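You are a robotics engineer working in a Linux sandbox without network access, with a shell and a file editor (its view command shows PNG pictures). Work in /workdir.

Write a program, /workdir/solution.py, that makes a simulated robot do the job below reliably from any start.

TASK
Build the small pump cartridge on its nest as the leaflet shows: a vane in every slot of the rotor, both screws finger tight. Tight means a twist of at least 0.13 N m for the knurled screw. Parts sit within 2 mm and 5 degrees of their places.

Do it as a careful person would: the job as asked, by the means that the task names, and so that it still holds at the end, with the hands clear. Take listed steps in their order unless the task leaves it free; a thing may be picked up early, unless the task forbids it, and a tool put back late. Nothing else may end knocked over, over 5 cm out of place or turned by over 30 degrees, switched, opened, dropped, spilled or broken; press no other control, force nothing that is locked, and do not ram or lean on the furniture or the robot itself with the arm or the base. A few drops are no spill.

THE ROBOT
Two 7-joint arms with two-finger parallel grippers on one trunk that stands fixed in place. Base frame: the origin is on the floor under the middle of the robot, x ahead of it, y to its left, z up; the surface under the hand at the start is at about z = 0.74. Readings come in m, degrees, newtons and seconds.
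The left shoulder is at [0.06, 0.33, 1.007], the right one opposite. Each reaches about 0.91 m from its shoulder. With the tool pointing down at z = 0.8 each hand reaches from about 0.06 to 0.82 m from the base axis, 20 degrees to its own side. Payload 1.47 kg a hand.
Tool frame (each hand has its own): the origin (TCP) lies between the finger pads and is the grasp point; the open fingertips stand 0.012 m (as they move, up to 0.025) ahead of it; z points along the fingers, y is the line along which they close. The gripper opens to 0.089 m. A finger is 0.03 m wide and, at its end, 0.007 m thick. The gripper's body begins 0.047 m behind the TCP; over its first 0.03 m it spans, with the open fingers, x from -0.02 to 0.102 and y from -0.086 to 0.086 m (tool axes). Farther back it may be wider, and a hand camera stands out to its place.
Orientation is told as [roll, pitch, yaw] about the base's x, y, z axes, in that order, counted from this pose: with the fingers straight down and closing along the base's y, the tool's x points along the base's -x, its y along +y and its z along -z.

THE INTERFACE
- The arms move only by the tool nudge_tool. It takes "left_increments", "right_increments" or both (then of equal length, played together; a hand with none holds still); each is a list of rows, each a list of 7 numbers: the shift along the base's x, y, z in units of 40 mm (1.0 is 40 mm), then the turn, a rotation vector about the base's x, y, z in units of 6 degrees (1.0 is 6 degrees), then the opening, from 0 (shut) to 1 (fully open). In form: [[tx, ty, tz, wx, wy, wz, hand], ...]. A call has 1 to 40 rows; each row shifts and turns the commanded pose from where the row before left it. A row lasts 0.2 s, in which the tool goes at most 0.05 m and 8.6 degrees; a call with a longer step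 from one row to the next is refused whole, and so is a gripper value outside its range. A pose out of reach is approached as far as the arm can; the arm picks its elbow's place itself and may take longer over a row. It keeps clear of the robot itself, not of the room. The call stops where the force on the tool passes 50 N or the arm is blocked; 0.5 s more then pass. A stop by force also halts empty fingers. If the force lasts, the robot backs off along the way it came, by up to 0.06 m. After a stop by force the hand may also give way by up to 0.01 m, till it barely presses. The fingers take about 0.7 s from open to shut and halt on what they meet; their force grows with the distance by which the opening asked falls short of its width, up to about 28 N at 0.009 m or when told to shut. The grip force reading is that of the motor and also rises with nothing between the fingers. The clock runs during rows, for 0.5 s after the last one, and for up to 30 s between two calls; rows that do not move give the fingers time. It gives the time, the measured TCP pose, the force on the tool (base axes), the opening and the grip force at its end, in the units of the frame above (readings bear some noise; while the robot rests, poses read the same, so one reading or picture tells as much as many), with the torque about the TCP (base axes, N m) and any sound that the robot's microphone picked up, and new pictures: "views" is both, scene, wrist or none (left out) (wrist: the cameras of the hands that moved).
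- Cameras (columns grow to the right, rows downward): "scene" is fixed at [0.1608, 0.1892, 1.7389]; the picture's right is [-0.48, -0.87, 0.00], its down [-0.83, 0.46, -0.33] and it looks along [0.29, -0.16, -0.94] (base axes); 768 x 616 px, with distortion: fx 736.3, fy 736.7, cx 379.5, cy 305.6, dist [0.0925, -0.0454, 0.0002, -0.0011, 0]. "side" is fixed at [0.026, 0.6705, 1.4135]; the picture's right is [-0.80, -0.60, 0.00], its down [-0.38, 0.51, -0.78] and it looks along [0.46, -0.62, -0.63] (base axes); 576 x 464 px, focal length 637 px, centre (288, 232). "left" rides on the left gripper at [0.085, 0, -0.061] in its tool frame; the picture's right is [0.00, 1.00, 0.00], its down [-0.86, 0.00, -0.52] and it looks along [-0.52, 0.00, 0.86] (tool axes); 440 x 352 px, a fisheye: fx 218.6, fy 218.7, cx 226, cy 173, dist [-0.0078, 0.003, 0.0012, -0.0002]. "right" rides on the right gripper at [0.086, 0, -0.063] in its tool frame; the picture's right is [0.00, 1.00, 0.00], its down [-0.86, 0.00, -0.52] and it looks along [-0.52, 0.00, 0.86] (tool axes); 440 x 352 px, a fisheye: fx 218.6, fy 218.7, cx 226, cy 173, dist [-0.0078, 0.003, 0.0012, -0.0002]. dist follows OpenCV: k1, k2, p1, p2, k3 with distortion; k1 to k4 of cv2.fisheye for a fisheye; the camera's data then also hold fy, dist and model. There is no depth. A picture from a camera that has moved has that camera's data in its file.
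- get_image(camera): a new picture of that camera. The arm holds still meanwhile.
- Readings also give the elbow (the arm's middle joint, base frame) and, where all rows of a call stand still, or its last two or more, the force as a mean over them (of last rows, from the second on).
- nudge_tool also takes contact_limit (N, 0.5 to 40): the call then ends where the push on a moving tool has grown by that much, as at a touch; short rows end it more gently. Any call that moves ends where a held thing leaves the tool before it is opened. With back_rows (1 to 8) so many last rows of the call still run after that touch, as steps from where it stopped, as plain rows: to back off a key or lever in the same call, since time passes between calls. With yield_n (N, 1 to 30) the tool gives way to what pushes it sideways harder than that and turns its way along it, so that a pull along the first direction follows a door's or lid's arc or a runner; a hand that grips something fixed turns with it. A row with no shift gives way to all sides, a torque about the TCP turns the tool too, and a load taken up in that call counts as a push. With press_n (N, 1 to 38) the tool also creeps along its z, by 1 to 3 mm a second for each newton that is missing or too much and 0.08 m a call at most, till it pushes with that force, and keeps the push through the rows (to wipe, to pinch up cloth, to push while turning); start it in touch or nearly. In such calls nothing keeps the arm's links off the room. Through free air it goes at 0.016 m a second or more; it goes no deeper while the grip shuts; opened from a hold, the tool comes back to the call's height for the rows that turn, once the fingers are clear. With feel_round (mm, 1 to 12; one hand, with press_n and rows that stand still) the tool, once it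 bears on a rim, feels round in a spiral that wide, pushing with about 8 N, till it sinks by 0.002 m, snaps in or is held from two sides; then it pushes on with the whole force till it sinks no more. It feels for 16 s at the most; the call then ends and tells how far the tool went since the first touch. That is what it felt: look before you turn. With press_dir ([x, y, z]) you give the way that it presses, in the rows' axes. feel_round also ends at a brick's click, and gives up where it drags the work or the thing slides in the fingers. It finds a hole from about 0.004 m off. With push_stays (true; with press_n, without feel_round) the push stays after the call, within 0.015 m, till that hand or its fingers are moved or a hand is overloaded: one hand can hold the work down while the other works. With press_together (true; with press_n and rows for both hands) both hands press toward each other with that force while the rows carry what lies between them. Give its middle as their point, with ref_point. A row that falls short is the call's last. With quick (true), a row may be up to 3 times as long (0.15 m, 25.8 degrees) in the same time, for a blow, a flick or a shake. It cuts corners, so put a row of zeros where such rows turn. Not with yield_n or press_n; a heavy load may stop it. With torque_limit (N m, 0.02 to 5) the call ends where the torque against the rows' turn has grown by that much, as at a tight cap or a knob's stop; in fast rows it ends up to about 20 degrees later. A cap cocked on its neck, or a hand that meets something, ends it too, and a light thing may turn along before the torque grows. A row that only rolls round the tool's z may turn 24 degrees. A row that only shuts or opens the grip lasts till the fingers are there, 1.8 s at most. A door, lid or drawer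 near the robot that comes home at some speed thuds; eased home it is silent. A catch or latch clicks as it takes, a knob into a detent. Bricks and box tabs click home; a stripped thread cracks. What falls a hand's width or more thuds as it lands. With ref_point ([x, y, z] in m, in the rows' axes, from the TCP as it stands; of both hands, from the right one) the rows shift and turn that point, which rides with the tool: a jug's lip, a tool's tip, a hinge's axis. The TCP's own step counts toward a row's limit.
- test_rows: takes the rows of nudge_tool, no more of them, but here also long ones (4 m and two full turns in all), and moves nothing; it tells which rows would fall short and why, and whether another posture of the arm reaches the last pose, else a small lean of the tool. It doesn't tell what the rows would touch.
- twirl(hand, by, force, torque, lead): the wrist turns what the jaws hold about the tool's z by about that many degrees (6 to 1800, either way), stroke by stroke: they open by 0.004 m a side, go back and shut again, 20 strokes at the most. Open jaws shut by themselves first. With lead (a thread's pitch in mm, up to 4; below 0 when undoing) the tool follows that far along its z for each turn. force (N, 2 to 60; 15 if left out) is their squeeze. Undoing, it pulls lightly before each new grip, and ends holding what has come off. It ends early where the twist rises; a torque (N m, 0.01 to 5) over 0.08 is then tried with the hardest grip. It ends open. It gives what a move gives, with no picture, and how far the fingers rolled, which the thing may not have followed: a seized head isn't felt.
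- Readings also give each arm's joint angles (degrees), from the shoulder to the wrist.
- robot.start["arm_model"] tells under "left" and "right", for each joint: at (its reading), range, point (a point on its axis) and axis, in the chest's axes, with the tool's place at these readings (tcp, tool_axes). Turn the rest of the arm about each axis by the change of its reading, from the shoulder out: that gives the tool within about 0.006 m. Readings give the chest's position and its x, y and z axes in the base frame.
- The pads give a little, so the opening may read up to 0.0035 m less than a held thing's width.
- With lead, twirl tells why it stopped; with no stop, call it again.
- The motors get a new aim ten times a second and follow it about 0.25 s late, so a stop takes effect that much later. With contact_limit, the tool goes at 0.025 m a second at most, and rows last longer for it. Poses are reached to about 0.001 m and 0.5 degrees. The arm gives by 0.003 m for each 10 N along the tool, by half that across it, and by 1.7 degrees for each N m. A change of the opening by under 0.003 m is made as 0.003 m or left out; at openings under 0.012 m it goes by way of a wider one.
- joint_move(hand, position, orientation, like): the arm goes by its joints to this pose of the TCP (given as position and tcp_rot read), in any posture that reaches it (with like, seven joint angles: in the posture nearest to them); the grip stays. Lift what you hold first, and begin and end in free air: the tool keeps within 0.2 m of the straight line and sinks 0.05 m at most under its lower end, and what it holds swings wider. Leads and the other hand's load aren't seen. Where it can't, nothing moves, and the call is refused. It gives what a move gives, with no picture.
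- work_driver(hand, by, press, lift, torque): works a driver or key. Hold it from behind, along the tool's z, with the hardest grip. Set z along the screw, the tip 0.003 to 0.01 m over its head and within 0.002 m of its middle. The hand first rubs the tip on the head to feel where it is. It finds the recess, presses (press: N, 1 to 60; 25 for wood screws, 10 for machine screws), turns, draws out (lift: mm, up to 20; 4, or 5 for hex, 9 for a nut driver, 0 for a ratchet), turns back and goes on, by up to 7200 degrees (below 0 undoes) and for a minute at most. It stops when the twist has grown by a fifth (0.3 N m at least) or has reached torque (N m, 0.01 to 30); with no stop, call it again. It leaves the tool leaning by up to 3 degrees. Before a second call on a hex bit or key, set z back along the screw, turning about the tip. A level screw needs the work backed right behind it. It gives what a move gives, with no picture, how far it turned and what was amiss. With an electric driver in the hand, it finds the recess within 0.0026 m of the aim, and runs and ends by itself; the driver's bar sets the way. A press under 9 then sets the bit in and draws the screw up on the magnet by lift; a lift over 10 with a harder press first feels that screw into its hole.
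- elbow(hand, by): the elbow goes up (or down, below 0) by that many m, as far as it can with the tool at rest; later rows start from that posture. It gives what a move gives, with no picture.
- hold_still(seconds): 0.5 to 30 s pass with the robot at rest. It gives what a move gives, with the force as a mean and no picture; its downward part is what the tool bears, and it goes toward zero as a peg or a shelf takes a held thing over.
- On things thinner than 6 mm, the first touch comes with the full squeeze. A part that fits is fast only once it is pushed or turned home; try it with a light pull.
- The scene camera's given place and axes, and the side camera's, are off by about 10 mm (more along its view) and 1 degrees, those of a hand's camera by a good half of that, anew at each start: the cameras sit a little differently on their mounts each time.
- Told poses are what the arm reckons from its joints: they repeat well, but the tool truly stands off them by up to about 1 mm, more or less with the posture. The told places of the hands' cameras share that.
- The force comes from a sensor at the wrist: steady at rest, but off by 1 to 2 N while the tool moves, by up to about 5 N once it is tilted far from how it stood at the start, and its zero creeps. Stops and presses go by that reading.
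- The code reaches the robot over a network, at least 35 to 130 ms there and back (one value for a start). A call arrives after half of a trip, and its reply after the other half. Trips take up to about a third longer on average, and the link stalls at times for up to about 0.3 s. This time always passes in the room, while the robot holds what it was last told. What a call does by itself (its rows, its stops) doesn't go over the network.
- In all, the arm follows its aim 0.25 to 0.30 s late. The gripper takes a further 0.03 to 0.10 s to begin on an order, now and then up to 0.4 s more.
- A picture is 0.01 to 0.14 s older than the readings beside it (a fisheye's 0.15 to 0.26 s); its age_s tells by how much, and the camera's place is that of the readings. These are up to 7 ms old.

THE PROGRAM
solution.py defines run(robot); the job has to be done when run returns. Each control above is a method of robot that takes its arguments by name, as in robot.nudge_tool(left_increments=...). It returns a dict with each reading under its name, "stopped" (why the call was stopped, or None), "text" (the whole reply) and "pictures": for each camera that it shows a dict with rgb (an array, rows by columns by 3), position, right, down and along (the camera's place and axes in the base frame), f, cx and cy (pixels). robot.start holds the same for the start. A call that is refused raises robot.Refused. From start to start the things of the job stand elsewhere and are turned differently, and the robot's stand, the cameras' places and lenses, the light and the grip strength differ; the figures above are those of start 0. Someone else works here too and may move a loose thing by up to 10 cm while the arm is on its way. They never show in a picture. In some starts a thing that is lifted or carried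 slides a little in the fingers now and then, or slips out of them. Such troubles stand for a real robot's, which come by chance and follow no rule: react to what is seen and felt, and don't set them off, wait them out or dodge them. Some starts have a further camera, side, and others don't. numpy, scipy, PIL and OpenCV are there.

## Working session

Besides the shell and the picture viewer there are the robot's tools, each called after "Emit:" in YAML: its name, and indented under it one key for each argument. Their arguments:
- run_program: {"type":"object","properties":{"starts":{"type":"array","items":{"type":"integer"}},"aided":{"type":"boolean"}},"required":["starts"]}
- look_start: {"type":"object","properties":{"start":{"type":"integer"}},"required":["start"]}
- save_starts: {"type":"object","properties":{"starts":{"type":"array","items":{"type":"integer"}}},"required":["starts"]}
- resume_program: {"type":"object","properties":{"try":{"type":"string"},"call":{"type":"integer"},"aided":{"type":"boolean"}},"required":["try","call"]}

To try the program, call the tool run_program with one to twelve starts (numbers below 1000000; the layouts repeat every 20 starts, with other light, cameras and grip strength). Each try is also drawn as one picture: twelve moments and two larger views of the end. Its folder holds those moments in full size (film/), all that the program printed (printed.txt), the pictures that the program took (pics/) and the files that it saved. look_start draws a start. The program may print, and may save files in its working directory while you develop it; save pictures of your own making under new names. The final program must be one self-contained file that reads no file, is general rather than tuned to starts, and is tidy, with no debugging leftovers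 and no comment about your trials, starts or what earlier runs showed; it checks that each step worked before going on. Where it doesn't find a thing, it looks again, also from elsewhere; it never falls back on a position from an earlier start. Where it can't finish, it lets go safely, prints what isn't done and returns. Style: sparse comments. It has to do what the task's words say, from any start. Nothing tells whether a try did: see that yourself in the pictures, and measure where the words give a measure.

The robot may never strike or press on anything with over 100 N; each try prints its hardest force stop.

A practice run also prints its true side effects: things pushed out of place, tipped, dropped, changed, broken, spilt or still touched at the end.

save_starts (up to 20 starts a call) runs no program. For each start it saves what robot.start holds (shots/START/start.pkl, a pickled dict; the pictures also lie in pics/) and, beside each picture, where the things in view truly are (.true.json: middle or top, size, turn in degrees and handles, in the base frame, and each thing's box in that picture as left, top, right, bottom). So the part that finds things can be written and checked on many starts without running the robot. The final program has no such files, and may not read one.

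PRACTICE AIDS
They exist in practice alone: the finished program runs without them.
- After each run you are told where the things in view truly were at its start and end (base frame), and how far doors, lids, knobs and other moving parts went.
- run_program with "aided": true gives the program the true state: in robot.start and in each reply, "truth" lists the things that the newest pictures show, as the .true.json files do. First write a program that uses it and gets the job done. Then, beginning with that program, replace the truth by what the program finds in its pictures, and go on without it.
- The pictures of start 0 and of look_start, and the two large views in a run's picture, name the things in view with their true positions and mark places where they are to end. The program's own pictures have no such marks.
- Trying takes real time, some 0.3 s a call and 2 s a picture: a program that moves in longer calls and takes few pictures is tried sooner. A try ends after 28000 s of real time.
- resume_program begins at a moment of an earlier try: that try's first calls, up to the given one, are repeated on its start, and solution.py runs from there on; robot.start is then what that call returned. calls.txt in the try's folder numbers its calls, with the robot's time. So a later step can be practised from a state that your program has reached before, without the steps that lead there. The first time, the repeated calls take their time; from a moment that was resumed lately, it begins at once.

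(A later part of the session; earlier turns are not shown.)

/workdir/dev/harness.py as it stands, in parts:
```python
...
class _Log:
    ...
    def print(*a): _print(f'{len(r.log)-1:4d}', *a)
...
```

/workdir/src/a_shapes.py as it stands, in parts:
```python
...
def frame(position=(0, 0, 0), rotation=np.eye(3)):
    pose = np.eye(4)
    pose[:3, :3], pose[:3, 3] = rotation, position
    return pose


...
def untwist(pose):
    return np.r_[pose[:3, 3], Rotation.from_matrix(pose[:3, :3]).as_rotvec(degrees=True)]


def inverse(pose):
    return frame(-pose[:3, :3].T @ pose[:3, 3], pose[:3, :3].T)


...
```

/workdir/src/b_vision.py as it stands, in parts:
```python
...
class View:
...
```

```bash
cd /workdir; cat src/b_vision.py src/c_arm.py
```

```text
# ---------------------------------------------------------------- pictures

class View:
    def __init__(self, picture, mount=np.eye(4)):
        u, _, vt = np.linalg.svd(np.column_stack([picture[k] for k in ("right", "down", "along")]))
        self.told = frame(1000 * np.asarray(picture["position"], float), u @ vt)
        self.pose = self.told @ mount
        self.focal = np.array([picture["f"], picture.get("fy", picture["f"])], float)
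        self.centre = np.array([picture["cx"], picture["cy"]], float)
        self.lens = np.r_[np.asarray(picture.get("dist", []), float), np.zeros(5)]
        self.fisheye = picture.get("model") == "fisheye"
        rgb = np.asarray(picture["rgb"], np.float32)
        self.rgb = rgb * (160 / max(np.percentile(rgb, 70), 20)).astype(np.float32)
        self.usable = np.zeros(rgb.shape[:2], np.uint8)
        self.usable[4:-4, 4:-4] = 1
        if self.fisheye:
            rows, columns = np.indices(rgb.shape[:2])
            self.usable[np.hypot(columns - self.centre[0], rows - self.centre[1]) > self.focal[0]] = 0

    def pixels(self, local):
        k = self.lens
        if self.fisheye:
            r = np.hypot(local[..., 0], local[..., 1]) + 1e-9
            t = np.arctan2(r, local[..., 2])
            t2 = t * t
            scale = t * (1 + t2 * (k[0] + t2 * (k[1] + t2 * (k[2] + t2 * k[3])))) / r
            return local[..., :2] * scale[..., None] * self.focal + self.centre
        x, y = (np.clip(local[..., i] / np.maximum(local[..., 2], 1), -1, 1) for i in (0, 1))
        r2 = x * x + y * y
        scale = 1 + r2 * (k[0] + r2 * (k[1] + r2 * k[4]))
        return self.centre + self.focal * np.stack([x * scale + 2 * k[2] * x * y + k[3] * (r2 + 2 * x * x),
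                                                    y * scale + k[2] * (r2 + 2 * y * y) + 2 * k[3] * x * y], -1)

    def project(self, points):
        return self.pixels(apply(inverse(self.pose), points))

    def shows(self, pixels):
        limit = np.array(self.usable.shape[::-1]) - 1
        index = np.clip(np.round(pixels), 0, limit).astype(int)
        return self.usable[index[..., 1], index[..., 0]] > 0

    def sample(self, pixels, method=cv2.INTER_LINEAR):
        pixels = pixels.astype(np.float32)
        return cv2.remap(self.rgb, pixels[..., 0], pixels[..., 1], method, borderMode=cv2.BORDER_REPLICATE)

    def mask(self, points, margin=2):
        hull = cv2.convexHull(np.round(self.project(points)).astype(np.int32))
        cv2.fillConvexPoly(self.usable, hull, 0)
        cv2.polylines(self.usable, [hull], True, 0, 2 * margin + 1)

    def plan(self, centre, z, half, step):
        """The picture laid on a level plane: columns run along x, rows along y."""
        x, y = np.meshgrid(*[centre[i] + step * np.arange(-half[i], half[i] + 1) for i in (0, 1)])
        pixels = self.project(np.stack([x, y, z + 0 * x], -1))
        return self.sample(pixels), self.shows(pixels)


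def edge_field(picture, valid, soft=4.0):
    """Edge directions as doubled angles, so that it does not matter which side is the brighter."""
    picture = cv2.GaussianBlur(picture, (0, 0), 0.8)
    gx, gy = (cv2.Sobel(picture, cv2.CV_32F, *order) / 8 for order in ((1, 0), (0, 1)))
    field = np.dstack([(gx * gx - gy * gy).mean(2), 2 * (gx * gy).mean(2)])
    return field * (valid / (np.linalg.norm(field, axis=2) + soft * soft))[..., None].astype(np.float32)


def stamp(edges, half, step):
    kernel = np.zeros((2 * half + 1, 2 * half + 1, 2), np.float32)
    angle = 2 * np.arctan2(edges[:, 4], edges[:, 3])
    value = -np.stack([np.cos(angle), np.sin(angle)], 1)
    at = edges[:, :2] / step + half
    low = np.floor(at).astype(int)
    for corner in itertools.product((0, 1), repeat=2):
        share = np.abs(1 - np.array(corner) - (at - low)).prod(1, keepdims=True)
        np.add.at(kernel, (low[:, 1] + corner[1], low[:, 0] + corner[0]), value * share)
    return kernel


def peaks(best, best_yaw, centre, step, z, gap, count):
    found = []
    for _ in range(count):
        row, column = np.unravel_index(best.argmax(), best.shape)
        x, y = np.array(centre[:2]) + step * (np.array([column, row]) - np.array(best.shape[::-1]) // 2)
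        found.append((float(best[row, column]), flat(x, y, z, best_yaw[row, column])))
        cv2.circle(best, (int(column), int(row)), int(gap / step), -1.0, -1)
    return found


def search(view, shape, centre, reach, step, z=TABLE, yaws=None, count=1):
    """The best level poses of a shape within reach of a centre, each with its score."""
    half = int(shape.radius / step) + 2
    window = np.ceil(np.broadcast_to(reach, 2) / step).astype(int)
    if yaws is None:
        yaws = np.linspace(0, shape.period, int(math.radians(shape.period) * shape.radius / step / 2) + 1, False)
    layers = [(edge_field(*view.plan(centre, z + height, window + half, step)),
               shape.edges[np.abs(shape.edges[:, 2] - height) < 1e-6])
              for height in np.unique(shape.edges[:, 2].round(6))]
    scores = np.array([sum(cv2.matchTemplate(field, stamp(moved(flat(yaw=yaw), edges), half, step), cv2.TM_CCORR)
                           for field, edges in layers) for yaw in yaws]) / len(shape.edges)
    return peaks(scores.max(0), np.asarray(yaws)[scores.argmax(0)], centre, step, z, 0.6 * shape.radius, count)


def search_blue(view, sides, height, centre, reach, step=2.5, count=2):
    """The best poses of a blue block that stands free on the bench."""
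    margin = 10.0
    half = int((np.hypot(*sides) + 1.5 * margin) / step) + 1
    window = np.ceil(np.broadcast_to(reach, 2) / step).astype(int)
    picture, valid = view.plan(centre, TABLE + 0.7 * height, window + half, step)
    blueness = (picture[..., 2] - picture[..., 0]) / (picture[..., 2] + picture[..., 0] + 20)
    blue = (np.clip((blueness - np.median(blueness[valid]) - 0.08) / 0.1, 0, 1) * valid).astype(np.float32)
    x, y = step * (np.indices((2 * half + 1,) * 2)[::-1] - half)
    yaws, scores = np.arange(0, 180, 3.0), []
    for yaw in yaws:
        c, s = polar(1, yaw)[:2]
        outside = np.maximum(np.abs(c * x + s * y) - sides[0], np.abs(c * y - s * x) - sides[1])
        inner, border = outside < 0, (outside > 2) & (outside < margin)
        kernel = inner / inner.sum() - border / border.sum()
        scores.append(cv2.matchTemplate(blue, kernel.astype(np.float32), cv2.TM_CCORR))
    scores = np.array(scores)
    return peaks(scores.max(0), yaws[scores.argmax(0)], centre, step, TABLE, 60, count)


def trace(view, edges, radius):
    """For edges in the camera's frame: the nearest edge in the picture, its normal and a weight."""
    at = view.pixels(edges[:, :3])
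    along = view.pixels(edges[:, :3] + 0.05 * edges[:, 3:]) - at
    along /= np.linalg.norm(along, axis=1, keepdims=True) + 1e-12
    normal = np.stack([along[:, 1], -along[:, 0]], 1)
    steps = np.arange(-radius - 1, radius + 1.01, 0.25)
    across = at[:, None] + steps[None, :, None] * normal[:, None]
    profile = sum(view.sample(across + k * along[:, None], cv2.INTER_CUBIC) for k in (-0.8, 0, 0.8)) / 3
    slope = np.sqrt(((profile[:, 4:] - profile[:, :-4]) ** 2).mean(2))
    steps = steps[2:-2]
    crest = np.zeros(slope.shape, bool)
    crest[:, 1:-1] = (slope[:, 1:-1] >= slope[:, 2:]) & (slope[:, 1:-1] >= slope[:, :-2])
    merit = crest * np.sqrt(slope) * np.exp(-0.5 * (steps / (0.9 * radius)) ** 2)
    rows, best = np.arange(len(at)), np.clip(merit.argmax(1), 1, len(steps) - 2)
    before, peak, after = (slope[rows, best + k] for k in (-1, 0, 1))
    offset = steps[best] + 0.25 * np.clip(0.5 * (before - after) / (before - 2 * peak + after - 1e-9), -1, 1)
    weight = crest[rows, best] * np.clip((peak - 3) / 12, 0, 1)
    return at + offset[:, None] * normal, normal, weight


def refine(sights, spread, radii, start=None):
    """Fits parameters (zero expected, within spread) so that shapes meet the edges in pictures.

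    A sight is (view, shape, function from the parameters to the shape's pose in the camera's frame).
    Returns the parameters and the share of the visible edges that were met."""
    spread = np.asarray(spread, float)
    x = np.zeros(len(spread)) if start is None else np.array(start, float)
    share = 0.0
    for radius in radii:
        jacobians, misses, weights = [], [], []
        for view, shape, locate in sights:
            pose = locate(x)
            edges = shape.seen_from(inverse(pose)[:3, 3])
            edges = edges[view.shows(view.pixels(apply(pose, edges[:, :3])))]
            if len(edges) < 3:
                continue
            target, normal, weight = trace(view, moved(pose, edges), radius)
            miss = [((view.pixels(apply(p, edges[:, :3])) - target) * normal).sum(1)
                    for p in [pose] + [locate(x + 1e-3 * unit) for unit in np.eye(len(x))]]
            jacobians.append((np.array(miss[1:]) - miss[0]).T / 1e-3)
            misses.append(miss[0])
            weights.append(weight)
        if not misses:
            return x, 0.0
        jacobian, miss, weight = np.vstack(jacobians), np.concatenate(misses), np.concatenate(weights)
        change = np.zeros(len(x))
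        for _ in range(6):
            trust = weight / (1 + ((miss + jacobian @ change) / (0.3 * radius)) ** 2)
            change = -np.linalg.solve(jacobian.T @ (jacobian * trust[:, None]) + np.diag(spread ** -2.0),
                                      jacobian.T @ (trust * miss) + x / spread ** 2)
        x = x + change
        share = float(np.mean((np.abs(miss + jacobian @ change) < 0.7) & (weight > 0.15)))
    return x, share


def fit(view, shape, guess, spread, radii=(4, 3, 2, 1.5, 1.5)):
    """The pose of one shape near a guess; spread is (x, y, z, roll, pitch, yaw) in the shape's frame."""
    local = inverse(view.pose) @ guess
    x, share = refine([(view, shape, lambda x: local @ twist(x))], spread, radii)
    return guess @ twist(x), share


# ---------------------------------------------------------------- the arms
# A hand's frame has its origin at the TCP, z up the fingers, y along the closing line, the camera at -x.

OPEN = 88.8
REACH = 648.5


class Trouble(Exception):
    pass


def fingertip(width):
    """How far the fingertips stand below the TCP."""
    return float(np.interp(width, (0, 9, 22, 44, 66, 78, 89), (24.3, 24.8, 24.8, 23.3, 19.5, 16.2, 12.0)))


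def block(x, y, z, counts=(2, 2, 2)):
    return np.array(list(itertools.product(*[np.linspace(*span, n) for span, n in zip((x, y, z), counts)])))


def split(pose):
    """A rotation as a lean (rotation vector) after a yaw."""
    axis = np.cross(UP, pose[:3, 2])
    lean = axis / (np.linalg.norm(axis) + 1e-12) * lean_of(pose)
    return lean, yaw_of(turn(-lean) @ pose[:3, :3])


class Arm:
    def __init__(self, robot, side):
        self.robot, self.side = robot, side
        self.sign = 1 if side == "left" else -1
        chest = 1000 * np.array(robot.start["chest position"])
        self.shoulder = chest + 1000 * np.array(robot.start["arm_model"][side]["point"][0])
        self.mount = np.eye(4)
        self.read(robot.start)
        self.opening = min(self.width, OPEN)

    def read(self, reply):
        def value(name):
            return np.array(reply[f"{self.side}_{name}"], float)
        self.pose = frame(1000 * value("position"), Rotation.from_euler("xyz", value("tcp_rot"), degrees=True).as_matrix())
        self.force, self.torque = value("wrist_force"), value("wrist_torque")
        self.width, self.roll = 1000 * float(value("gripper_width")), value("joint angles")[6]
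        self.reply = reply
        return reply

    def heading(self, pose):
        return bearing(pose[:3, 3] - self.shoulder)

    def winding(self, pose):
        """The turn of the last joint from its stop, 0 to 360."""
        return (self.sign * (split(pose)[1] - self.heading(pose))) % 360

    def slack(self, pose):
        """How much farther the arm could stretch at this pose."""
        offset = apply(pose, (0, 0, 247)) - self.shoulder
        along = offset @ pose[:3, 2]
        return REACH - math.hypot(along, np.linalg.norm(offset - along * pose[:3, 2]) - 76)

    def reaches(self, pose, slack=12):
        return self.slack(pose) > slack and 18 < self.winding(pose) < 342

    def rows_to(self, goals, speed, spin=8.2):
        rows, pose = [], self.pose
        wound = self.roll + 180 + wrap(self.winding(pose) - self.roll - 180)
        for goal in goals:
            (lean, yaw), (goal_lean, goal_yaw) = split(pose), split(goal)
            swing = self.sign * (self.winding(goal) - wound) + self.heading(goal) - self.heading(pose)
            if abs(wrap(goal_yaw - yaw)) < 10 and abs(swing) > 180 and abs(wrap(wound)) < 15:
                swing = wrap(goal_yaw - yaw)
            wound += self.sign * (swing - self.heading(goal) + self.heading(pose))
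            shift = goal[:3, 3] - pose[:3, 3]
            length = max(np.linalg.norm(shift) / speed, math.hypot(swing, np.linalg.norm(goal_lean - lean)) / spin)
            sizes = np.ones(max(1, math.ceil(length)))
            if length > 1:
                sizes = np.r_[0.5, np.ones(math.ceil(length) - 1), 0.5]
            start, previous = pose[:3, 3], pose
            for part in np.cumsum(sizes) / sizes.sum():
                pose = frame(start + part * shift, turn(lean + part * (goal_lean - lean)) @ turn((0, 0, yaw + part * swing)))
                spun = Rotation.from_matrix(pose[:3, :3] @ previous[:3, :3].T).as_rotvec(degrees=True)
                rows.append([*(pose[:3, 3] - previous[:3, 3]) / 40, *spun / 6, self.opening / OPEN])
                previous = pose
        return rows

    def still(self, count):
        return [[0, 0, 0, 0, 0, 0, self.opening / OPEN]] * count

    def send(self, rows, **options):
        for first in range(0, len(rows), 40):
            part = [[float(v) for v in row] for row in rows[first:first + 40]]
            self.read(self.robot.nudge_tool(**{f"{self.side}_increments": part}, **options))
            if self.reply["stopped"]:
                break
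        return self.reply["stopped"]

    def go(self, *goals, speed=40, rest=0, **options):
        return self.send(self.rows_to(goals, speed) + self.still(rest), **options)

    def miss(self, goal):
        error = untwist(inverse(self.pose) @ goal)
        return np.linalg.norm(error[:3]), np.linalg.norm(error[3:])

    def settle(self, goal, tolerance=0.15):
        for _ in range(4):
            distance, angle = self.miss(goal)
            if distance < tolerance and angle < 0.25:
                break
            self.go(goal, speed=10, rest=1)

    def grip(self, opening, rest=1):
        self.opening = float(np.clip(opening, 0, OPEN))
        self.send(self.still(1 + rest))

    def look(self):
        view = View(self.robot.get_image(camera=self.side)["pictures"][self.side], self.mount)
        view.hand = self.pose
        tip, half = -fingertip(self.width), self.width / 2
        for s in (-1, 1):
            view.mask(apply(self.pose, block((-15, 15), (s * half, s * (half + 7)), (tip + 1, tip + 20))))
            view.mask(apply(self.pose, block((-16, 16), (s * half, s * (half + 13)), (tip + 18, tip + 45))))
            view.mask(apply(self.pose, block((-18, 18), (s * half, s * (half + 45)), (tip + 38, 50))))
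        view.mask(apply(self.pose, block((-40, 40), (-50, 50), (46, 55), (2, 5, 2))))
        return view
```

```bash
cd /workdir; cat src/d_cell.py dev/x1.py dev/harness.py dev/build.sh dev/lib.py dev/mont.py
```

```text
# ---------------------------------------------------------------- the cell

SHAPES = {"nest": NEST, "plate": PLATE, "ring": RING, "rotor": ROTOR, "cover": COVER,
          "vane tray": VANE_TRAY, "pin tray": PIN_TRAY}
TRAYS = {"vane tray": ((38, 88), 13), "pin tray": ((78, 25), 23)}
BENCH_CENTRE, BENCH_REACH = (570, 70), (280, 500)


class Cell:
    def __init__(self, robot):
        self.robot = robot
        self.arms = [Arm(robot, "left"), Arm(robot, "right")]
        self.places = {}

    def park(self, arm):
        spot = flat(arm.shoulder[0] + 190, arm.shoulder[1] + arm.sign * 290, 1000, 180)
        arm.go(shifted(arm.pose, UP * max(0, 930 - arm.pose[2, 3])), spot)

    def survey(self):
        view = View(self.robot.get_image(camera="scene")["pictures"]["scene"])
        found = []
        for name, shape in SHAPES.items():
            if name in TRAYS:
                found += [(s, name, p) for s, p in search_blue(view, *TRAYS[name], BENCH_CENTRE, BENCH_REACH)]
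            else:
                found += [(s, name, p) for s, p in search(view, shape, BENCH_CENTRE, BENCH_REACH, 1.6, count=4)]
        names = list(SHAPES)
        options = [[f for f in found if f[1] == name] for name in names]
        best = max((c for c in itertools.product(*options)
                    if all(apart(a[2], b[2]) > 45 for a, b in itertools.combinations(c, 2))),
                   key=lambda c: sum(f[0] for f in c))
        self.places = {name: pose for _, name, pose in best}
        print([(name, round(s, 2), p[:2, 3].round(), round(yaw_of(p))) for s, name, p in best])

    def calibrate(self, arm):
        """Finds how the hand's camera sits on its mount, from looks all round the nest."""
        nest = self.places["nest"]
        spot = shifted(nest, UP * 120)
        while arm.slack(spot) < 25:
            spot = shifted(spot, -polar(5, arm.heading(spot)))
        views, poses = [], []
        for winding, height in ((180, 40), (270, 0), (330, 30), (210, 0), (120, 0), (40, 20)):
            arm.go(flat(*spot[:3, 3] + UP * height, arm.heading(spot) + arm.sign * winding), rest=2)
            view = arm.look()
            score, guess = max((search(view, NEST, nest[:2, 3], 50, 1.4, TABLE + dz, yaw_of(nest) + np.arange(-8, 9, 2))[0]
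                                for dz in range(-28, 29, 4)), key=lambda f: f[0])
            pose, share = fit(view, NEST, guess, (5, 5, 5, 1, 1, 2))
            print(arm.side, round(score, 2), round(share, 2), untwist(pose).round(1))
            if share > 0.4:
                views.append(view)
                poses.append(pose)

def run(robot):
    c = Cell(robot)
    for a in c.arms: c.park(a)
    c.survey()
    for a in c.arms:
        c.calibrate(a)
        for i in range(6):
            goal = shifted(a.pose, [(3, 0, 0), (0, .5, 0), (-.3, 0, 0), (0, 0, -10), (-30, 20, 0), (.2, .2, .2)][i])
            a.go(goal, rest=1); print('miss', untwist(inverse(goal) @ a.pose))
        for n, p in c.places.items():
            if n == 'nest': continue
            g = flat(*p[:2, 3], TABLE + (110 if n == 'pin tray' else 70), a.heading(p) + a.sign * 60)
            if a.slack(g) > 15 and a.slack(g) > c.arms[a.side == 'left'].slack(g) - 50:
                a.go(shifted(a.pose, UP * (880 - a.pose[2, 3])), shifted(g, UP * (880 - g[2, 3])), g, rest=2); a.look(); print('look', n, untwist(inverse(g) @ a.pose), a.winding(g), a.roll + 180)
        c.park(a)


# ==== dev harness
import pickle as _pk, traceback as _tb, time as _tm
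class _Log:
    def __init__(s, r):
        s._r = r; s.start = r.start; s.Refused = r.Refused; s.log = [('start', {}, s._pack(r.start))]; s.last = r.start
    def _pack(s, rep):
        out = dict(rep)
        out['pictures'] = {c: {**p, 'rgb': cv2.imencode('.png', np.asarray(p['rgb']))[1].tobytes()} for c, p in (rep.get('pictures') or {}).items()}
        return out
    def __getattr__(s, name):
        f = getattr(s._r, name)
        def call(**kw):
            rep = f(**kw)
            s.last = rep
            s.log.append((name, kw, s._pack(rep)))
            if rep.get('stopped'): print(f'   [{len(s.log)-1}] stopped:', rep['stopped'])
            return rep
        return call
_run = run
_print = print
def run(robot):
    global print
    r = _Log(robot); t0 = _tm.time(); np.set_printoptions(suppress=True, linewidth=200, precision=2)
    def print(*a): _print(f'{len(r.log)-1:4d}', *a)
    try: _run(r)
    except Exception: _print(_tb.format_exc())
    finally:
        _pk.dump(r.log, open('log.pkl', 'wb')); _print('real', round(_tm.time() - t0), 'cpu', round(_tm.process_time()))
#!/bin/bash
# usage: build.sh [test file]   (dev build with logging)
cd /workdir; cat src/[a-z]_*.py $1 dev/harness.py > solution.py; python3 -c "import ast;ast.parse(open('/workdir/solution.py').read())"
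import glob,pickle,json,time,sys
exec(compile(''.join(open(f).read() for f in sorted(glob.glob('/workdir/src/[a-y]_*.py'))),'src','exec'))
from mont import mont
def truth(i):
    th={}
    for f in sorted(glob.glob(f'/workdir/shots/{i}/pics/*.true.json')):
        for t in json.load(open(f))['things']: th[(t['name'],tuple(t['centre']))]=t
    out={}
    for t in th.values(): out.setdefault(t['name'].split()[-1],[]).append(np.r_[np.array(t['centre'])*1000,t['yaw']])
    return out
import sys,cv2,numpy as np
def mont(ims,out,cols=2,scale=2,labels=None):
    r=[]
    for i,a in enumerate(ims):
        if isinstance(a,str):
            l=a.split('/')[-1]; a=cv2.imread(a)
        else: l=''
        if labels: l=labels[i]
        a=cv2.resize(a,None,fx=scale,fy=scale,interpolation=cv2.INTER_CUBIC)
        cv2.putText(a,l,(4,16),0,0.5,(0,255,255),1)
        r.append(a)
    H=max(a.shape[0] for a in r);W=max(a.shape[1] for a in r)
    r=[np.pad(a,((0,H-a.shape[0]),(0,W-a.shape[1]),(0,0))) for a in r]
    while len(r)%cols: r.append(np.zeros_like(r[0]))
    cv2.imwrite(out,np.vstack([np.hstack(r[i:i+cols]) for i in range(0,len(r),cols)]))
if __name__=='__main__':
    mont(sys.argv[4:],sys.argv[1],int(sys.argv[2]),float(sys.argv[3]))
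```

```bash
cd /workdir; ls runs/004_start0 runs/004_start0/pics | head -60; cat runs/004_start0/printed.txt; cat runs/004_start15/printed.txt
```

```text
runs/004_start0:
calls.txt
film
film.png
log.pkl
pics
printed.txt
solution.py

runs/004_start0/pics:
000_left.json
000_left.png
000_right.json
000_right.png
000_scene.json
000_scene.png
000_side.json
000_side.png
005_scene.json
005_scene.png
008_left.json
008_left.png
010_left.json
010_left.png
013_left.json
013_left.png
016_left.json
016_left.png
018_left.json
018_left.png
021_left.json
021_left.png
031_left.json
031_left.png
033_left.json
033_left.png
036_left.json
036_left.png
040_right.json
040_right.png
043_right.json
043_right.png
046_right.json
046_right.png
049_right.json
049_right.png
051_right.json
051_right.png
054_right.json
054_right.png
064_right.json
064_right.png
067_right.json
067_right.png
069_right.json
069_right.png
   3 [('nest', 0.69, array([495.,  43.]), 88), ('plate', 0.71, array([434., 139.]), 136), ('ring', 0.73, array([567., 379.]), 145), ('rotor', 0.7, array([576., -64.]), 0), ('cover', 0.7, array([578., 227.]), 48), ('vane tray', 0.98, array([ 395., -100.]), 153), ('pin tray', 0.89, array([ 542., -208.]), 105)]
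   5 left 0.65 0.82 [497.9  51.9 725.4  -0.7   0.5  89.8]
   7 left 0.63 0.81 [498.8  47.4 723.3   0.1  -0.5  88.9]
   9 left 0.68 0.94 [503.6  48.2 723.3   0.4  -0.5  89.5]
  11 left 0.65 0.72 [498.3  50.8 725.3  -0.3   0.4  89.6]
  13 left 0.68 0.87 [500.3  55.9 723.5  -0.3   0.5  89.5]
  15 left 0.66 0.76 [503.3  52.4 724.6   0.9   0.6  88.6]
  16 miss [ 0.43 -0.65  0.   -0.   -0.1   0.1 ]
  17 miss [-0.16 -0.48 -0.    0.    0.    0.  ]
  18 miss [-0.75  0.49 -0.1   0.    0.    0.  ]
  19 miss [ 0.11  0.09  0.4   0.    0.   -0.1 ]
  20 miss [ 0.46  0.45  0.1  -0.   -0.    0.1 ]
  21 miss [-0.13 -0.29 -0.2   0.    0.    0.  ]
  23 look plate [-0.33 -0.14  0.3   0.    0.   -0.03] 60.0 74.5
  25 look ring [ 0.22 -0.01 -0.1   0.1  -0.   -0.1 ] 59.99999999999999 79.7
  27 look cover [-0.23 -0.2   0.2  -0.1   0.1  -0.23] 59.99999999999999 82.3
  30 right 0.64 0.86 [494.6  55.3 735.8  -0.   -0.2  90.5]
  32 right 0.66 0.86 [505.2  54.8 737.7  -0.7  -0.   90.4]
  34 right 0.68 0.79 [506.6  47.7 737.7  -0.4   0.6  90.3]
  36 right 0.66 0.85 [498.3  57.7 737.3  -0.6  -0.6  90.5]
  38 right 0.67 0.88 [493.2  48.3 736.6   0.1  -0.6  90.3]
  40 right 0.69 0.86 [500.3  43.3 737.1   0.5   0.4  90.5]
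  41 miss [ 0.29 -0.7  -0.   -0.    0.   -0.1 ]
  42 miss [ 0.5   0.39 -0.    0.    0.    0.  ]
  43 miss [-0.6   0.41  0.    0.    0.    0.  ]
  44 miss [ 0.2 -0.  -0.3  0.   0.   0. ]
  45 miss [-0.6  -0.09 -0.1   0.   -0.    0.1 ]
  46 miss [ 0.3 -0.1 -0.2 -0.   0.  -0.1]
  48 look rotor [-0.07 -0.64  0.4   0.    0.2  -0.11] 59.99999999999999 64.4
  50 look vane tray [-0.49  0.1   0.   -0.2   0.1   0.24] 60.0 61.5
  52 look pin tray [ 0.7   0.43 -0.3   0.2  -0.   -0.24] 60.0 61.7
real 94 cpu 22
   3 [('nest', 0.66, array([653., 112.]), 92), ('plate', 0.77, array([509., 155.]), 92), ('ring', 0.72, array([728., 451.]), 13), ('rotor', 0.64, array([628., 275.]), 18), ('cover', 0.7, array([741., 214.]), 119), ('vane tray', 0.96, array([555., -25.]), 174), ('pin tray', 0.86, array([725., -70.]), 54)]
   5 left 0.72 0.85 [653.9 100.2 743.4  -0.5   0.   89.8]
   7 left 0.72 0.89 [650.1 102.9 743.4  -0.   -0.3  90.4]
   9 left 0.68 0.92 [648.3 100.1 741.5  -0.1  -0.1  90.3]
  11 left 0.71 0.76 [653.1 101.4 742.8  -0.2   0.1  90.2]
  13 left 0.74 0.84 [652.2  97.3 742.6  -0.1   0.1  90.4]
  15 left 0.69 0.86 [647.9  97.  743.1   0.4   0.3  91.1]
  16 miss [0.26 0.44 0.2  0.   0.   0.1 ]
  17 miss [-0.33 -0.62  0.    0.    0.    0.  ]
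  18 miss [-0.43  0.58 -0.    0.    0.    0.  ]
  19 miss [ 0.21 -0.29  0.    0.    0.    0.  ]
  20 miss [ 0.01  0.32 -0.3  -0.1  -0.1   0.  ]
  21 miss [-0.27 -0.44 -0.4   0.1   0.1  -0.  ]
  23 look plate [ 0.05 -0.42  0.6   0.    0.   -0.27] 60.0 66.8
  25 look ring [ 0.03  0.22 -0.4  -0.   -0.2  -0.03] 60.0 62.400000000000006
  27 look rotor [-0.48  0.15 -0.2  -0.1   0.4   0.28] 60.000000000000014 65.6
  29 look cover [-0.18  0.37 -0.2   0.1  -0.   -0.12] 60.0 65.1
  31 look vane tray [ 0.71  0.12  0.5  -0.3  -0.2   0.17] 60.0 70.0
  34 right 0.69 0.91 [658.5  97.4 738.1   0.   -0.4  90.5]
  36 right 0.75 0.84 [648.2  90.4 737.8  -0.5  -0.4  89.8]
  38 right 0.73 0.9 [641.5  96.4 738.1  -0.3   0.4  90. ]
  40 right 0.74 0.88 [656.3  93.2 737.4  -0.2  -0.4  89.5]
  42 right 0.66 0.94 [656.9 105.1 736.3   0.2  -0.   89.7]
  44 right 0.71 0.88 [645.3 106.6 737.    0.1   0.6  89.8]
  45 miss [-0.47 -0.63  0.1   0.    0.    0.  ]
  46 miss [ 0.17  0.61 -0.1   0.    0.    0.  ]
  47 miss [ 0.31 -0.08  0.1   0.    0.    0.  ]
  48 miss [ 0.25 -0.89  0.2   0.    0.    0.  ]
  49 miss [-1.07  1.14 -0.4   0.    0.    0.  ]
  50 miss [ 0.23 -0.49 -0.2   0.    0.    0.  ]
  52 look vane tray [ 0.18  0.1   0.3   0.    0.4  -0.03] 60.0 65.3
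real 92 cpu 22
```

View /workdir/start0/pics/000_scene.png

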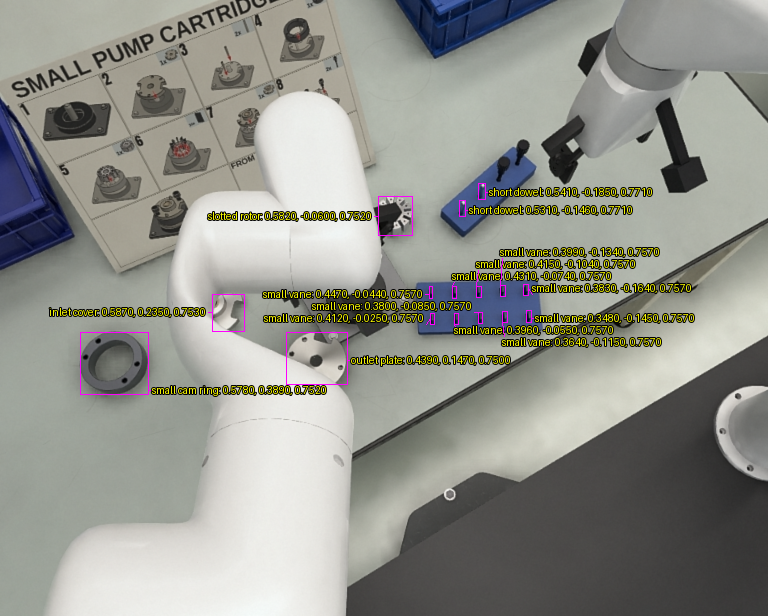

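```bash
cd /workdir; rm -f v/*.png; P=runs/004_start0/pics; python3 dev/mont.py v/a.png 3 1.3 $P/005_scene.png $P/008_left.png $P/010_left.png $P/031_left.png $P/033_left.png $P/036_left.png $P/064_right.png $P/067_right.png $P/069_right.png; python3 dev/mont.py v/b.png 3 1.4 $P/008_left.png $P/010_left.png $P/031_left.png $P/033_left.png $P/036_left.png $P/064_right.png $P/067_right.png $P/069_right.png $P/043_right.png; cat runs/004_start0/calls.txt | head -30
```

```text
1 5.7 s nudge_tool
2 11.2 s nudge_tool
3 11.3 s get_image
4 23.5 s nudge_tool
5 23.7 s get_image
6 28.3 s nudge_tool
7 28.4 s get_image
8 32.4 s nudge_tool
9 32.6 s get_image
10 38.1 s nudge_tool
11 38.2 s get_image
12 42.8 s nudge_tool
13 42.9 s get_image
14 47.3 s nudge_tool
15 47.4 s get_image
16 49.5 s nudge_tool
17 50.6 s nudge_tool
18 51.7 s nudge_tool
19 52.8 s nudge_tool
20 53.9 s nudge_tool
21 55.0 s nudge_tool
22 57.9 s nudge_tool
23 58.0 s get_image
24 61.9 s nudge_tool
25 62.0 s get_image
26 65.3 s nudge_tool
27 65.5 s get_image
28 70.6 s nudge_tool
29 75.5 s nudge_tool
30 75.6 s get_image
```

View /workdir/v/b.png

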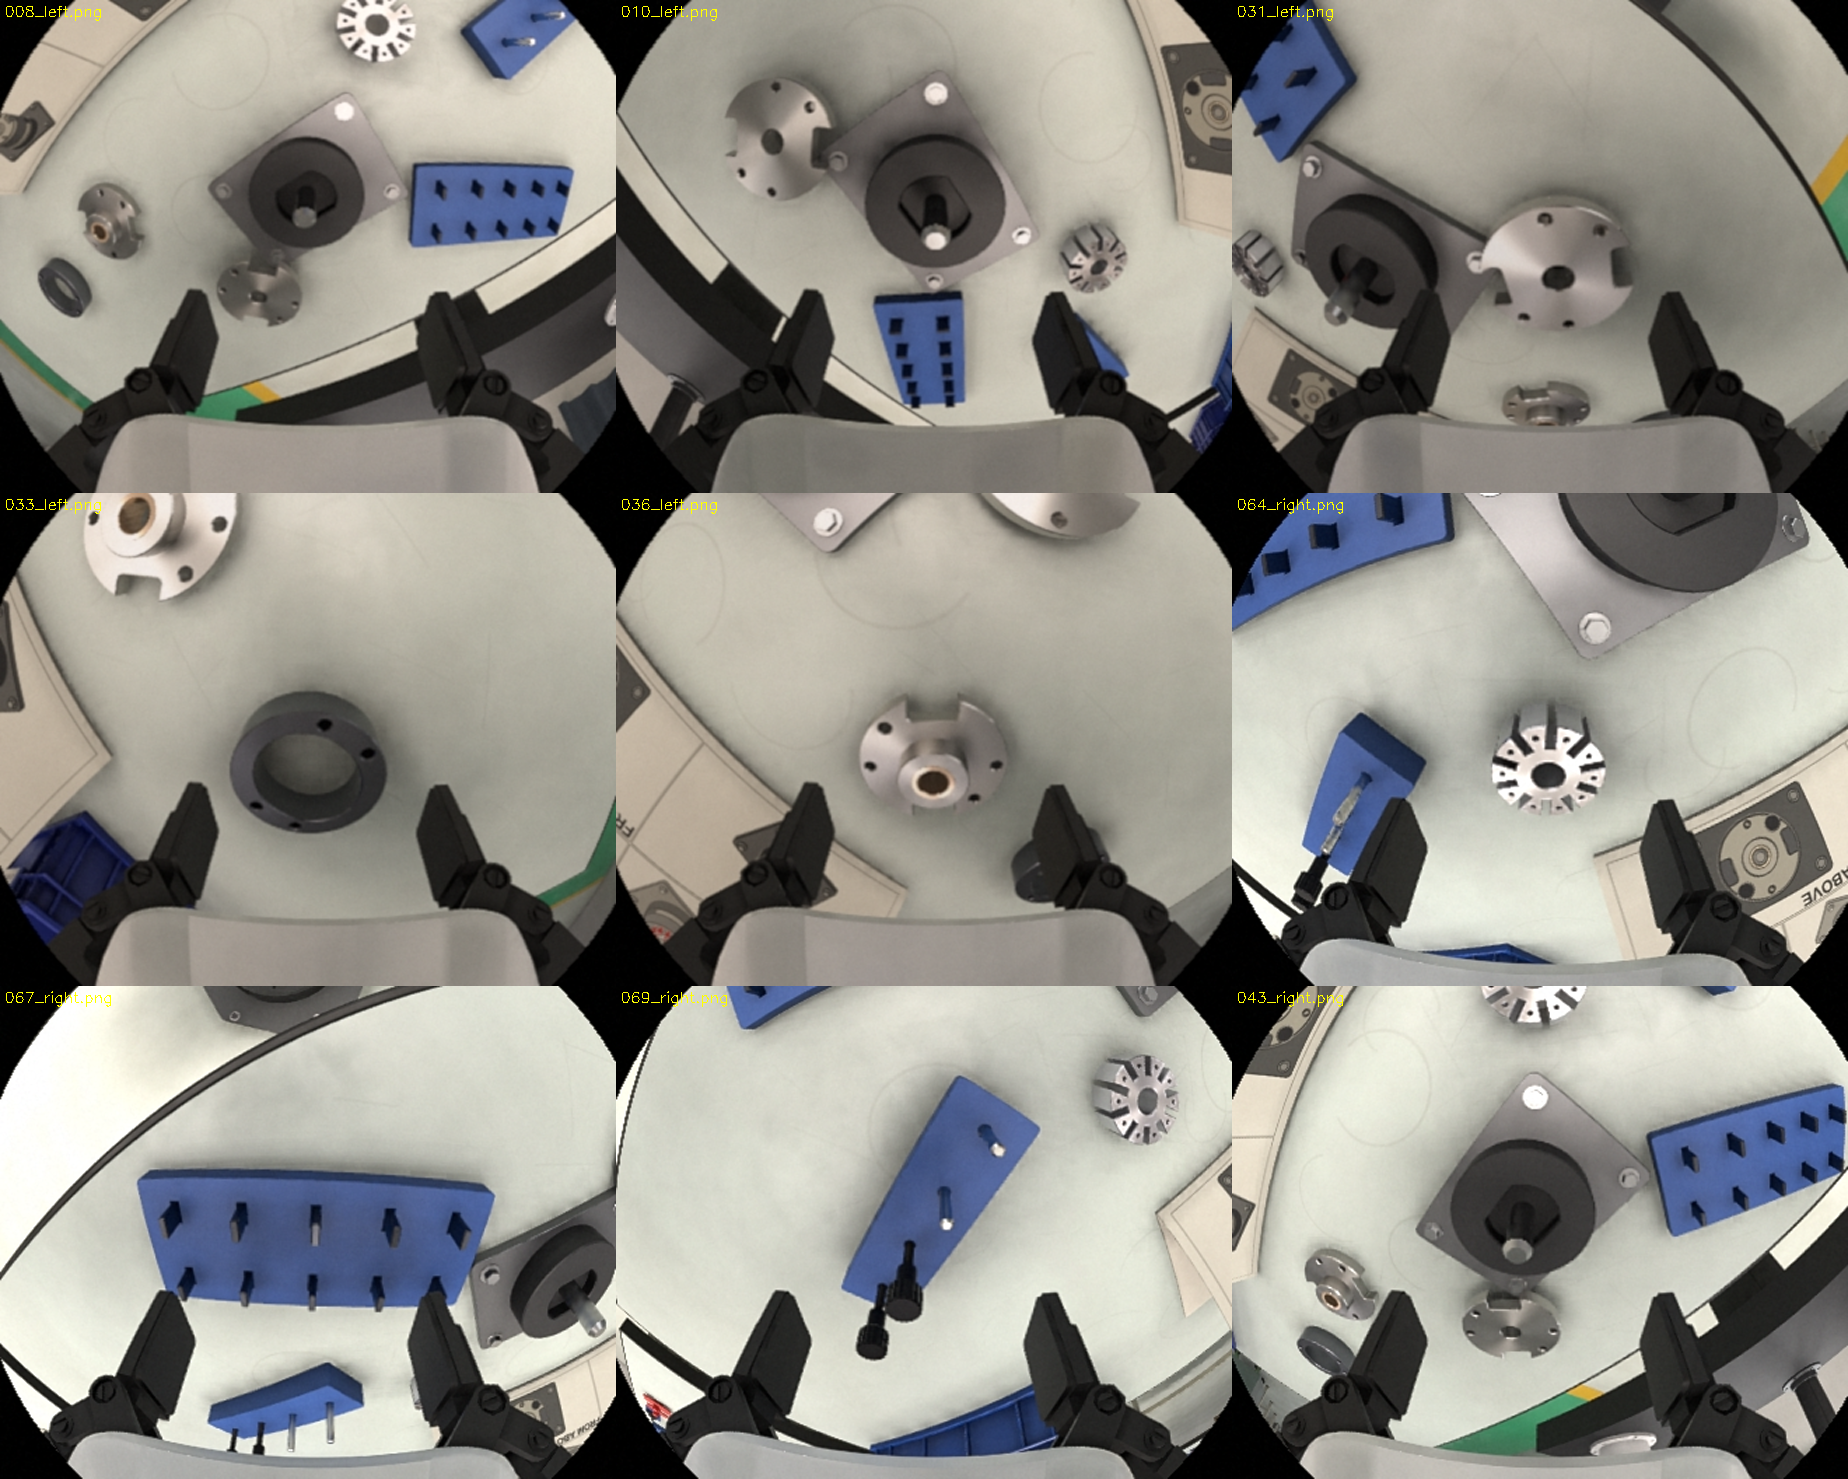

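```bash
cd /workdir; cat > dev/logs.py <<'E'
from lib import *
np.set_printoptions(suppress=True, linewidth=200, precision=2)
def load(run):
    L=pickle.load(open(f'/workdir/runs/{run}/log.pkl','rb'))
    return L
def pic(rep,c):
    p=dict(rep['pictures'][c]); p['rgb']=cv2.imdecode(np.frombuffer(p['rgb'],np.uint8),1); return p
def pose_of(rep,side):
    return frame(1000*np.array(rep[side+'_position']),Rotation.from_euler('xyz',rep[side+'_tcp_rot'],degrees=True).as_matrix())
E
cat > dev/t2.py <<'E'
from logs import *
for run in ['004_start0','004_start15']:
    L=load(run); last=L[0][2]
    for i,(n,kw,r) in enumerate(L):
        if 'left_position' in r: last=r
        for c in r['pictures']:
            if c in('left','right'):
                v=View(pic(r,c)); print(i,c,untwist(inverse(pose_of(last,c))@v.told), r['pictures'][c].get('age_s'), last[c+'_position'])
print(L[1][2]['text']); print(L[5][2]['text']); print({k:v for k,v in L[5][2]['pictures']['left'].items() if k!='rgb'})
E
cd dev; python3 t2.py
```

```text
0 right [-85.99   0.39  62.65 109.75 109.78  30.65] 0.227 [0.413, -0.2091, 1.0646]
0 left [-84.21   0.9   61.85 109.72 109.72  30.68] 0.184 [0.4518, 0.0999, 1.0086]
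5 left [-85.23  -0.91  61.95 109.6  109.72  30.52] 0.169 [0.4946, 0.0432, 0.9006]
7 left [-86.07   0.35  61.5  109.7  109.71  30.52] 0.179 [0.4942, 0.0433, 0.8599]
9 left [-85.09   1.16  61.84 109.79 109.71  30.48] 0.16 [0.4953, 0.0431, 0.8904]
11 left [-86.11  -0.91  61.95 109.75 109.7   30.48] 0.16 [0.495, 0.0427, 0.8604]
13 left [-84.    -0.88  61.65 109.65 109.69  30.56] 0.17 [0.495, 0.0427, 0.8604]
15 left [-84.33   0.41  61.61 109.66 109.72  30.71] 0.182 [0.495, 0.0432, 0.8801]
23 left [-84.02  -0.08  61.7  109.71 109.75  30.67] 0.167 [0.4338, 0.1385, 0.8103]
25 left [-84.24  -0.63  62.   109.72 109.66  30.63] 0.183 [0.5669, 0.379, 0.8099]
27 left [-84.27  -0.06  61.75 109.62 109.69  30.68] 0.173 [0.578, 0.2265, 0.8102]
30 right [-86.31   0.06  62.45 109.7  109.7   30.44] 0.242 [0.4952, 0.0443, 0.8996]
32 right [-85.99  -0.28  62.4  109.67 109.7   30.57] 0.232 [0.4947, 0.0425, 0.86]
34 right [-85.59  -0.09  62.25 109.64 109.73  30.59] 0.225 [0.4947, 0.0422, 0.8909]
36 right [-86.56  -0.84  62.35 109.64 109.74  30.52] 0.232 [0.4948, 0.042, 0.8593]
38 right [-86.23  -0.06  62.4  109.81 109.72  30.49] 0.216 [0.4952, 0.0439, 0.8605]
40 right [-85.99   0.34  62.45 109.82 109.68  30.65] 0.249 [0.4948, 0.0428, 0.8803]
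48 right [-85.86   0.57  62.5  109.81 109.69  30.66] 0.226 [0.576, -0.0649, 0.8104]
50 right [-85.93   0.47  62.25 109.72 109.68  30.67] 0.24 [0.3946, -0.0997, 0.81]
52 right [-86.35   0.2   62.5  109.76 109.74  30.59] 0.242 [0.5433, -0.2077, 0.8497]
0 right [-85.9   -0.3   62.4  109.65 109.68  30.55] 0.176 [0.4404, -0.1419, 1.0378]
0 left [-85.81  -0.99  63.45 109.62 109.74  30.6 ] 0.245 [0.363, 0.1474, 1.101]
5 left [-87.09   0.72  63.35 109.62 109.75  30.58] 0.231 [0.6537, 0.1105, 0.8995]
7 left [-85.3    1.    63.45 109.73 109.67  30.6 ] 0.23 [0.6537, 0.1116, 0.8597]
9 left [-85.02  -0.18  63.6  109.73 109.67  30.67] 0.232 [0.6524, 0.112, 0.8901]
11 left [-86.62   1.38  63.4  109.67 109.7   30.51] 0.245 [0.6538, 0.1112, 0.8605]
13 left [-87.1   -0.36  63.35 109.61 109.74  30.65] 0.244 [0.6531, 0.1116, 0.8605]
15 left [-86.1   -1.16  63.61 109.6  109.76  30.56] 0.256 [0.6536, 0.1115, 0.88]
23 left [-86.55  -1.33  63.6  109.6  109.68  30.57] 0.245 [0.5095, 0.1545, 0.8106]
25 left [-87.29  -0.47  63.81 109.71 109.72  30.51] 0.254 [0.7282, 0.4509, 0.8096]
27 left [-86.6   -0.95  63.4  109.6  109.74  30.54] 0.239 [0.6272, 0.2745, 0.8098]
29 left [-86.58  -0.96  64.   109.65 109.64  30.58] 0.256 [0.7408, 0.2141, 0.8098]
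31 left [-86.2   -1.39  63.39 109.66 109.66  30.63] 0.242 [0.5556, -0.0246, 0.8105]
34 right [-86.08   0.24  62.5  109.71 109.75  30.53] 0.184 [0.6146, 0.0822, 0.9002]
36 right [-86.83  -0.16  62.55 109.68 109.71  30.44] 0.193 [0.6126, 0.0822, 0.8599]
38 right [-86.06  -0.37  62.4  109.57 109.76  30.57] 0.175 [0.6133, 0.0817, 0.8905]
40 right [-86.31   0.23  62.45 109.64 109.8   30.5 ] 0.175 [0.6138, 0.0818, 0.8599]
42 right [-86.1    0.25  62.6  109.66 109.77  30.6 ] 0.191 [0.613, 0.0809, 0.8604]
44 right [-85.51  -0.06  62.15 109.64 109.73  30.59] 0.19 [0.6131, 0.0826, 0.8801]
52 right [-85.67  -0.05  62.5  109.62 109.72  30.63] 0.186 [0.5552, -0.025, 0.8103]
time: 5.5
left_position: [0.2503, 0.6213, 0.9998]
left_tcp_rot: [0.0, -0.1, -179.8]
left_wrist_force: [0.1, 0.2, 0.2]
left_wrist_torque: [-0.03, 0.0, 0.01]
left_gripper_width: 0.0888
left_gripper_force: 0.0
left_joint angles: [-8.5, -33.8, -39.7, 134.6, -21.7, 73.9, -36.5]
left_elbow: [-0.0732, 0.3441, 1.273]
right_position: [0.4404, -0.1419, 1.0378]
right_tcp_rot: [0.0, 0.0, 0.0]
right_wrist_force: [-0.2, -0.2, 0.2]
right_wrist_torque: [0.02, -0.03, 0.0]
right_gripper_width: 0.0888
right_gripper_force: 0.0
right_joint angles: [83.3, -17.6, -50.0, 116.2, -13.9, 75.7, -141.9]
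right_elbow: [0.093, -0.3911, 1.2958]
left joints allow a turn about the tool's z of: [190.0, -230.0]
chest position: [0.0001, 0.0002, 1.0069]
chest axes: [[1.0, 0.0, 0.0], [0.0, 1.0, 0.0], [0.0, 0.0, 1.0]]
taken
{'position': array([0.73, 0.08, 0.96]), 'right': array([-0.35, -0.94, -0.  ]), 'down': array([-0.8 ,  0.3 ,  0.52]), 'along': array([-0.48,  0.18, -0.86]), 'f': 218.6, 'cx': 226.0, 'cy': 173.0, 'fy': 218.7, 'dist': array([-0.01,  0.  ,  0.  , -0.  ]), 'model': 'fisheye', 'age_s': 0.231}
```

```bash
cd /workdir; cat > dev/t2.py <<'E'
from logs import *
for run in ['004_start0','004_start15','004_start7']:
  L=load(run)
  for side in ('left','right'):
    last=L[0][2]; A=[];B=[];I=[]
    for i,(n,kw,r) in enumerate(L):
        if 'left_position' in r: last=r
        if side in r['pictures']:
            v=View(pic(r,side)); h=pose_of(last,side)
            A.append(np.hstack([h[:2,:2],np.eye(2)])); B.append(v.told[:2,3]-h[:2,3]-h[:2,2]*62.3); I.append(i)
    x=np.linalg.lstsq(np.vstack(A),np.concatenate(B),rcond=None)[0]
    print(run,side,x)
    for i,a,b in zip(I,A,B): print('   ',i,b-a[:,:2]@x[:2], b-a@x)
E
cd dev; python3 t2.py
```

```text
004_start0 left [-85.08  -0.01   0.85   0.67]
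    0 [0.87 0.91] [0.02 0.24]
    5 [0.62 0.66] [-0.23 -0.01]
    7 [0.85 0.63] [-0.   -0.04]
    9 [1.05 0.54] [ 0.2  -0.13]
    11 [1.09 0.83] [0.24 0.16]
    13 [0.93 1.02] [0.08 0.35]
    15 [0.69 0.51] [-0.16 -0.16]
    23 [0.92 0.52] [ 0.07 -0.15]
    25 [0.9  0.51] [ 0.05 -0.17]
    27 [0.57 0.57] [-0.28 -0.1 ]
004_start0 right [-86.06  -0.05   0.18   0.38]
    0 [0.07 0.44] [-0.11  0.07]
    30 [0.26 0.07] [ 0.08 -0.31]
    32 [0.13 0.2 ] [-0.05 -0.18]
    34 [0.19 0.43] [0.   0.05]
    36 [0.35 0.86] [0.17 0.48]
    38 [-0.04  0.17] [-0.22 -0.21]
    40 [0.06 0.4 ] [-0.12  0.02]
    48 [0.5  0.42] [0.32 0.04]
    50 [0.34 0.42] [0.15 0.04]
    52 [-0.02  0.38] [-0.21  0.  ]
004_start15 left [-86.2    0.06   0.52  -1.09]
    0 [ 0.39 -1.06] [-0.13  0.03]
    5 [ 0.61 -0.93] [0.08 0.16]
    7 [ 0.57 -1.17] [ 0.05 -0.08]
    9 [ 0.56 -1.06] [0.03 0.03]
    11 [ 0.64 -1.22] [ 0.11 -0.13]
    13 [ 0.57 -0.81] [0.04 0.28]
    15 [ 0.51 -1.13] [-0.02 -0.04]
    23 [ 0.59 -1.31] [ 0.07 -0.22]
    25 [ 0.13 -1.21] [-0.39 -0.13]
    27 [ 0.6  -0.91] [0.07 0.18]
    29 [ 0.54 -0.95] [0.02 0.14]
    31 [ 0.6  -1.32] [ 0.07 -0.23]
004_start15 right [-86.11  -0.03   0.34  -0.2 ]
    0 [ 0.21 -0.27] [-0.12 -0.08]
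    34 [ 0.13 -0.23] [-0.21 -0.03]
    36 [ 0.54 -0.49] [ 0.2 -0.3]
    38 [ 0.34 -0.09] [0.   0.11]
    40 [ 0.23 -0.22] [-0.11 -0.03]
    42 [0.27 0.02] [-0.06  0.22]
    44 [ 0.6  -0.07] [0.26 0.13]
    52 [ 0.38 -0.23] [ 0.04 -0.03]
004_start7 left [-86.18   0.06  -1.09   0.46]
    0 [-0.92  0.44] [ 0.17 -0.02]
    5 [-1.43  0.47] [-0.34  0.01]
    7 [-0.65  0.5 ] [0.44 0.04]
    9 [-1.28  0.66] [-0.19  0.2 ]
    11 [-1.24  0.6 ] [-0.15  0.14]
    13 [-1.25  0.48] [-0.16  0.03]
    15 [-0.96  0.45] [ 0.13 -0.01]
    23 [-1.17  0.14] [-0.08 -0.31]
    25 [-1.06  0.17] [ 0.03 -0.29]
    27 [-0.95  0.66] [0.14 0.2 ]
004_start7 right [-86.23  -0.03  -0.39  -0.07]
    0 [-0.37 -0.08] [ 0.02 -0.01]
    30 [-0.39 -0.27] [-0.  -0.2]
    32 [-0.3  -0.02] [0.09 0.06]
    34 [-0.42 -0.06] [-0.03  0.01]
    36 [-0.34  0.03] [0.05 0.11]
    38 [-0.21 -0.15] [ 0.18 -0.08]
    40 [-0.27 -0.01] [0.12 0.06]
    48 [-0.45  0.08] [-0.06  0.15]
    50 [-0.61 -0.1 ] [-0.22 -0.03]
    52 [-0.54 -0.15] [-0.15 -0.08]
```

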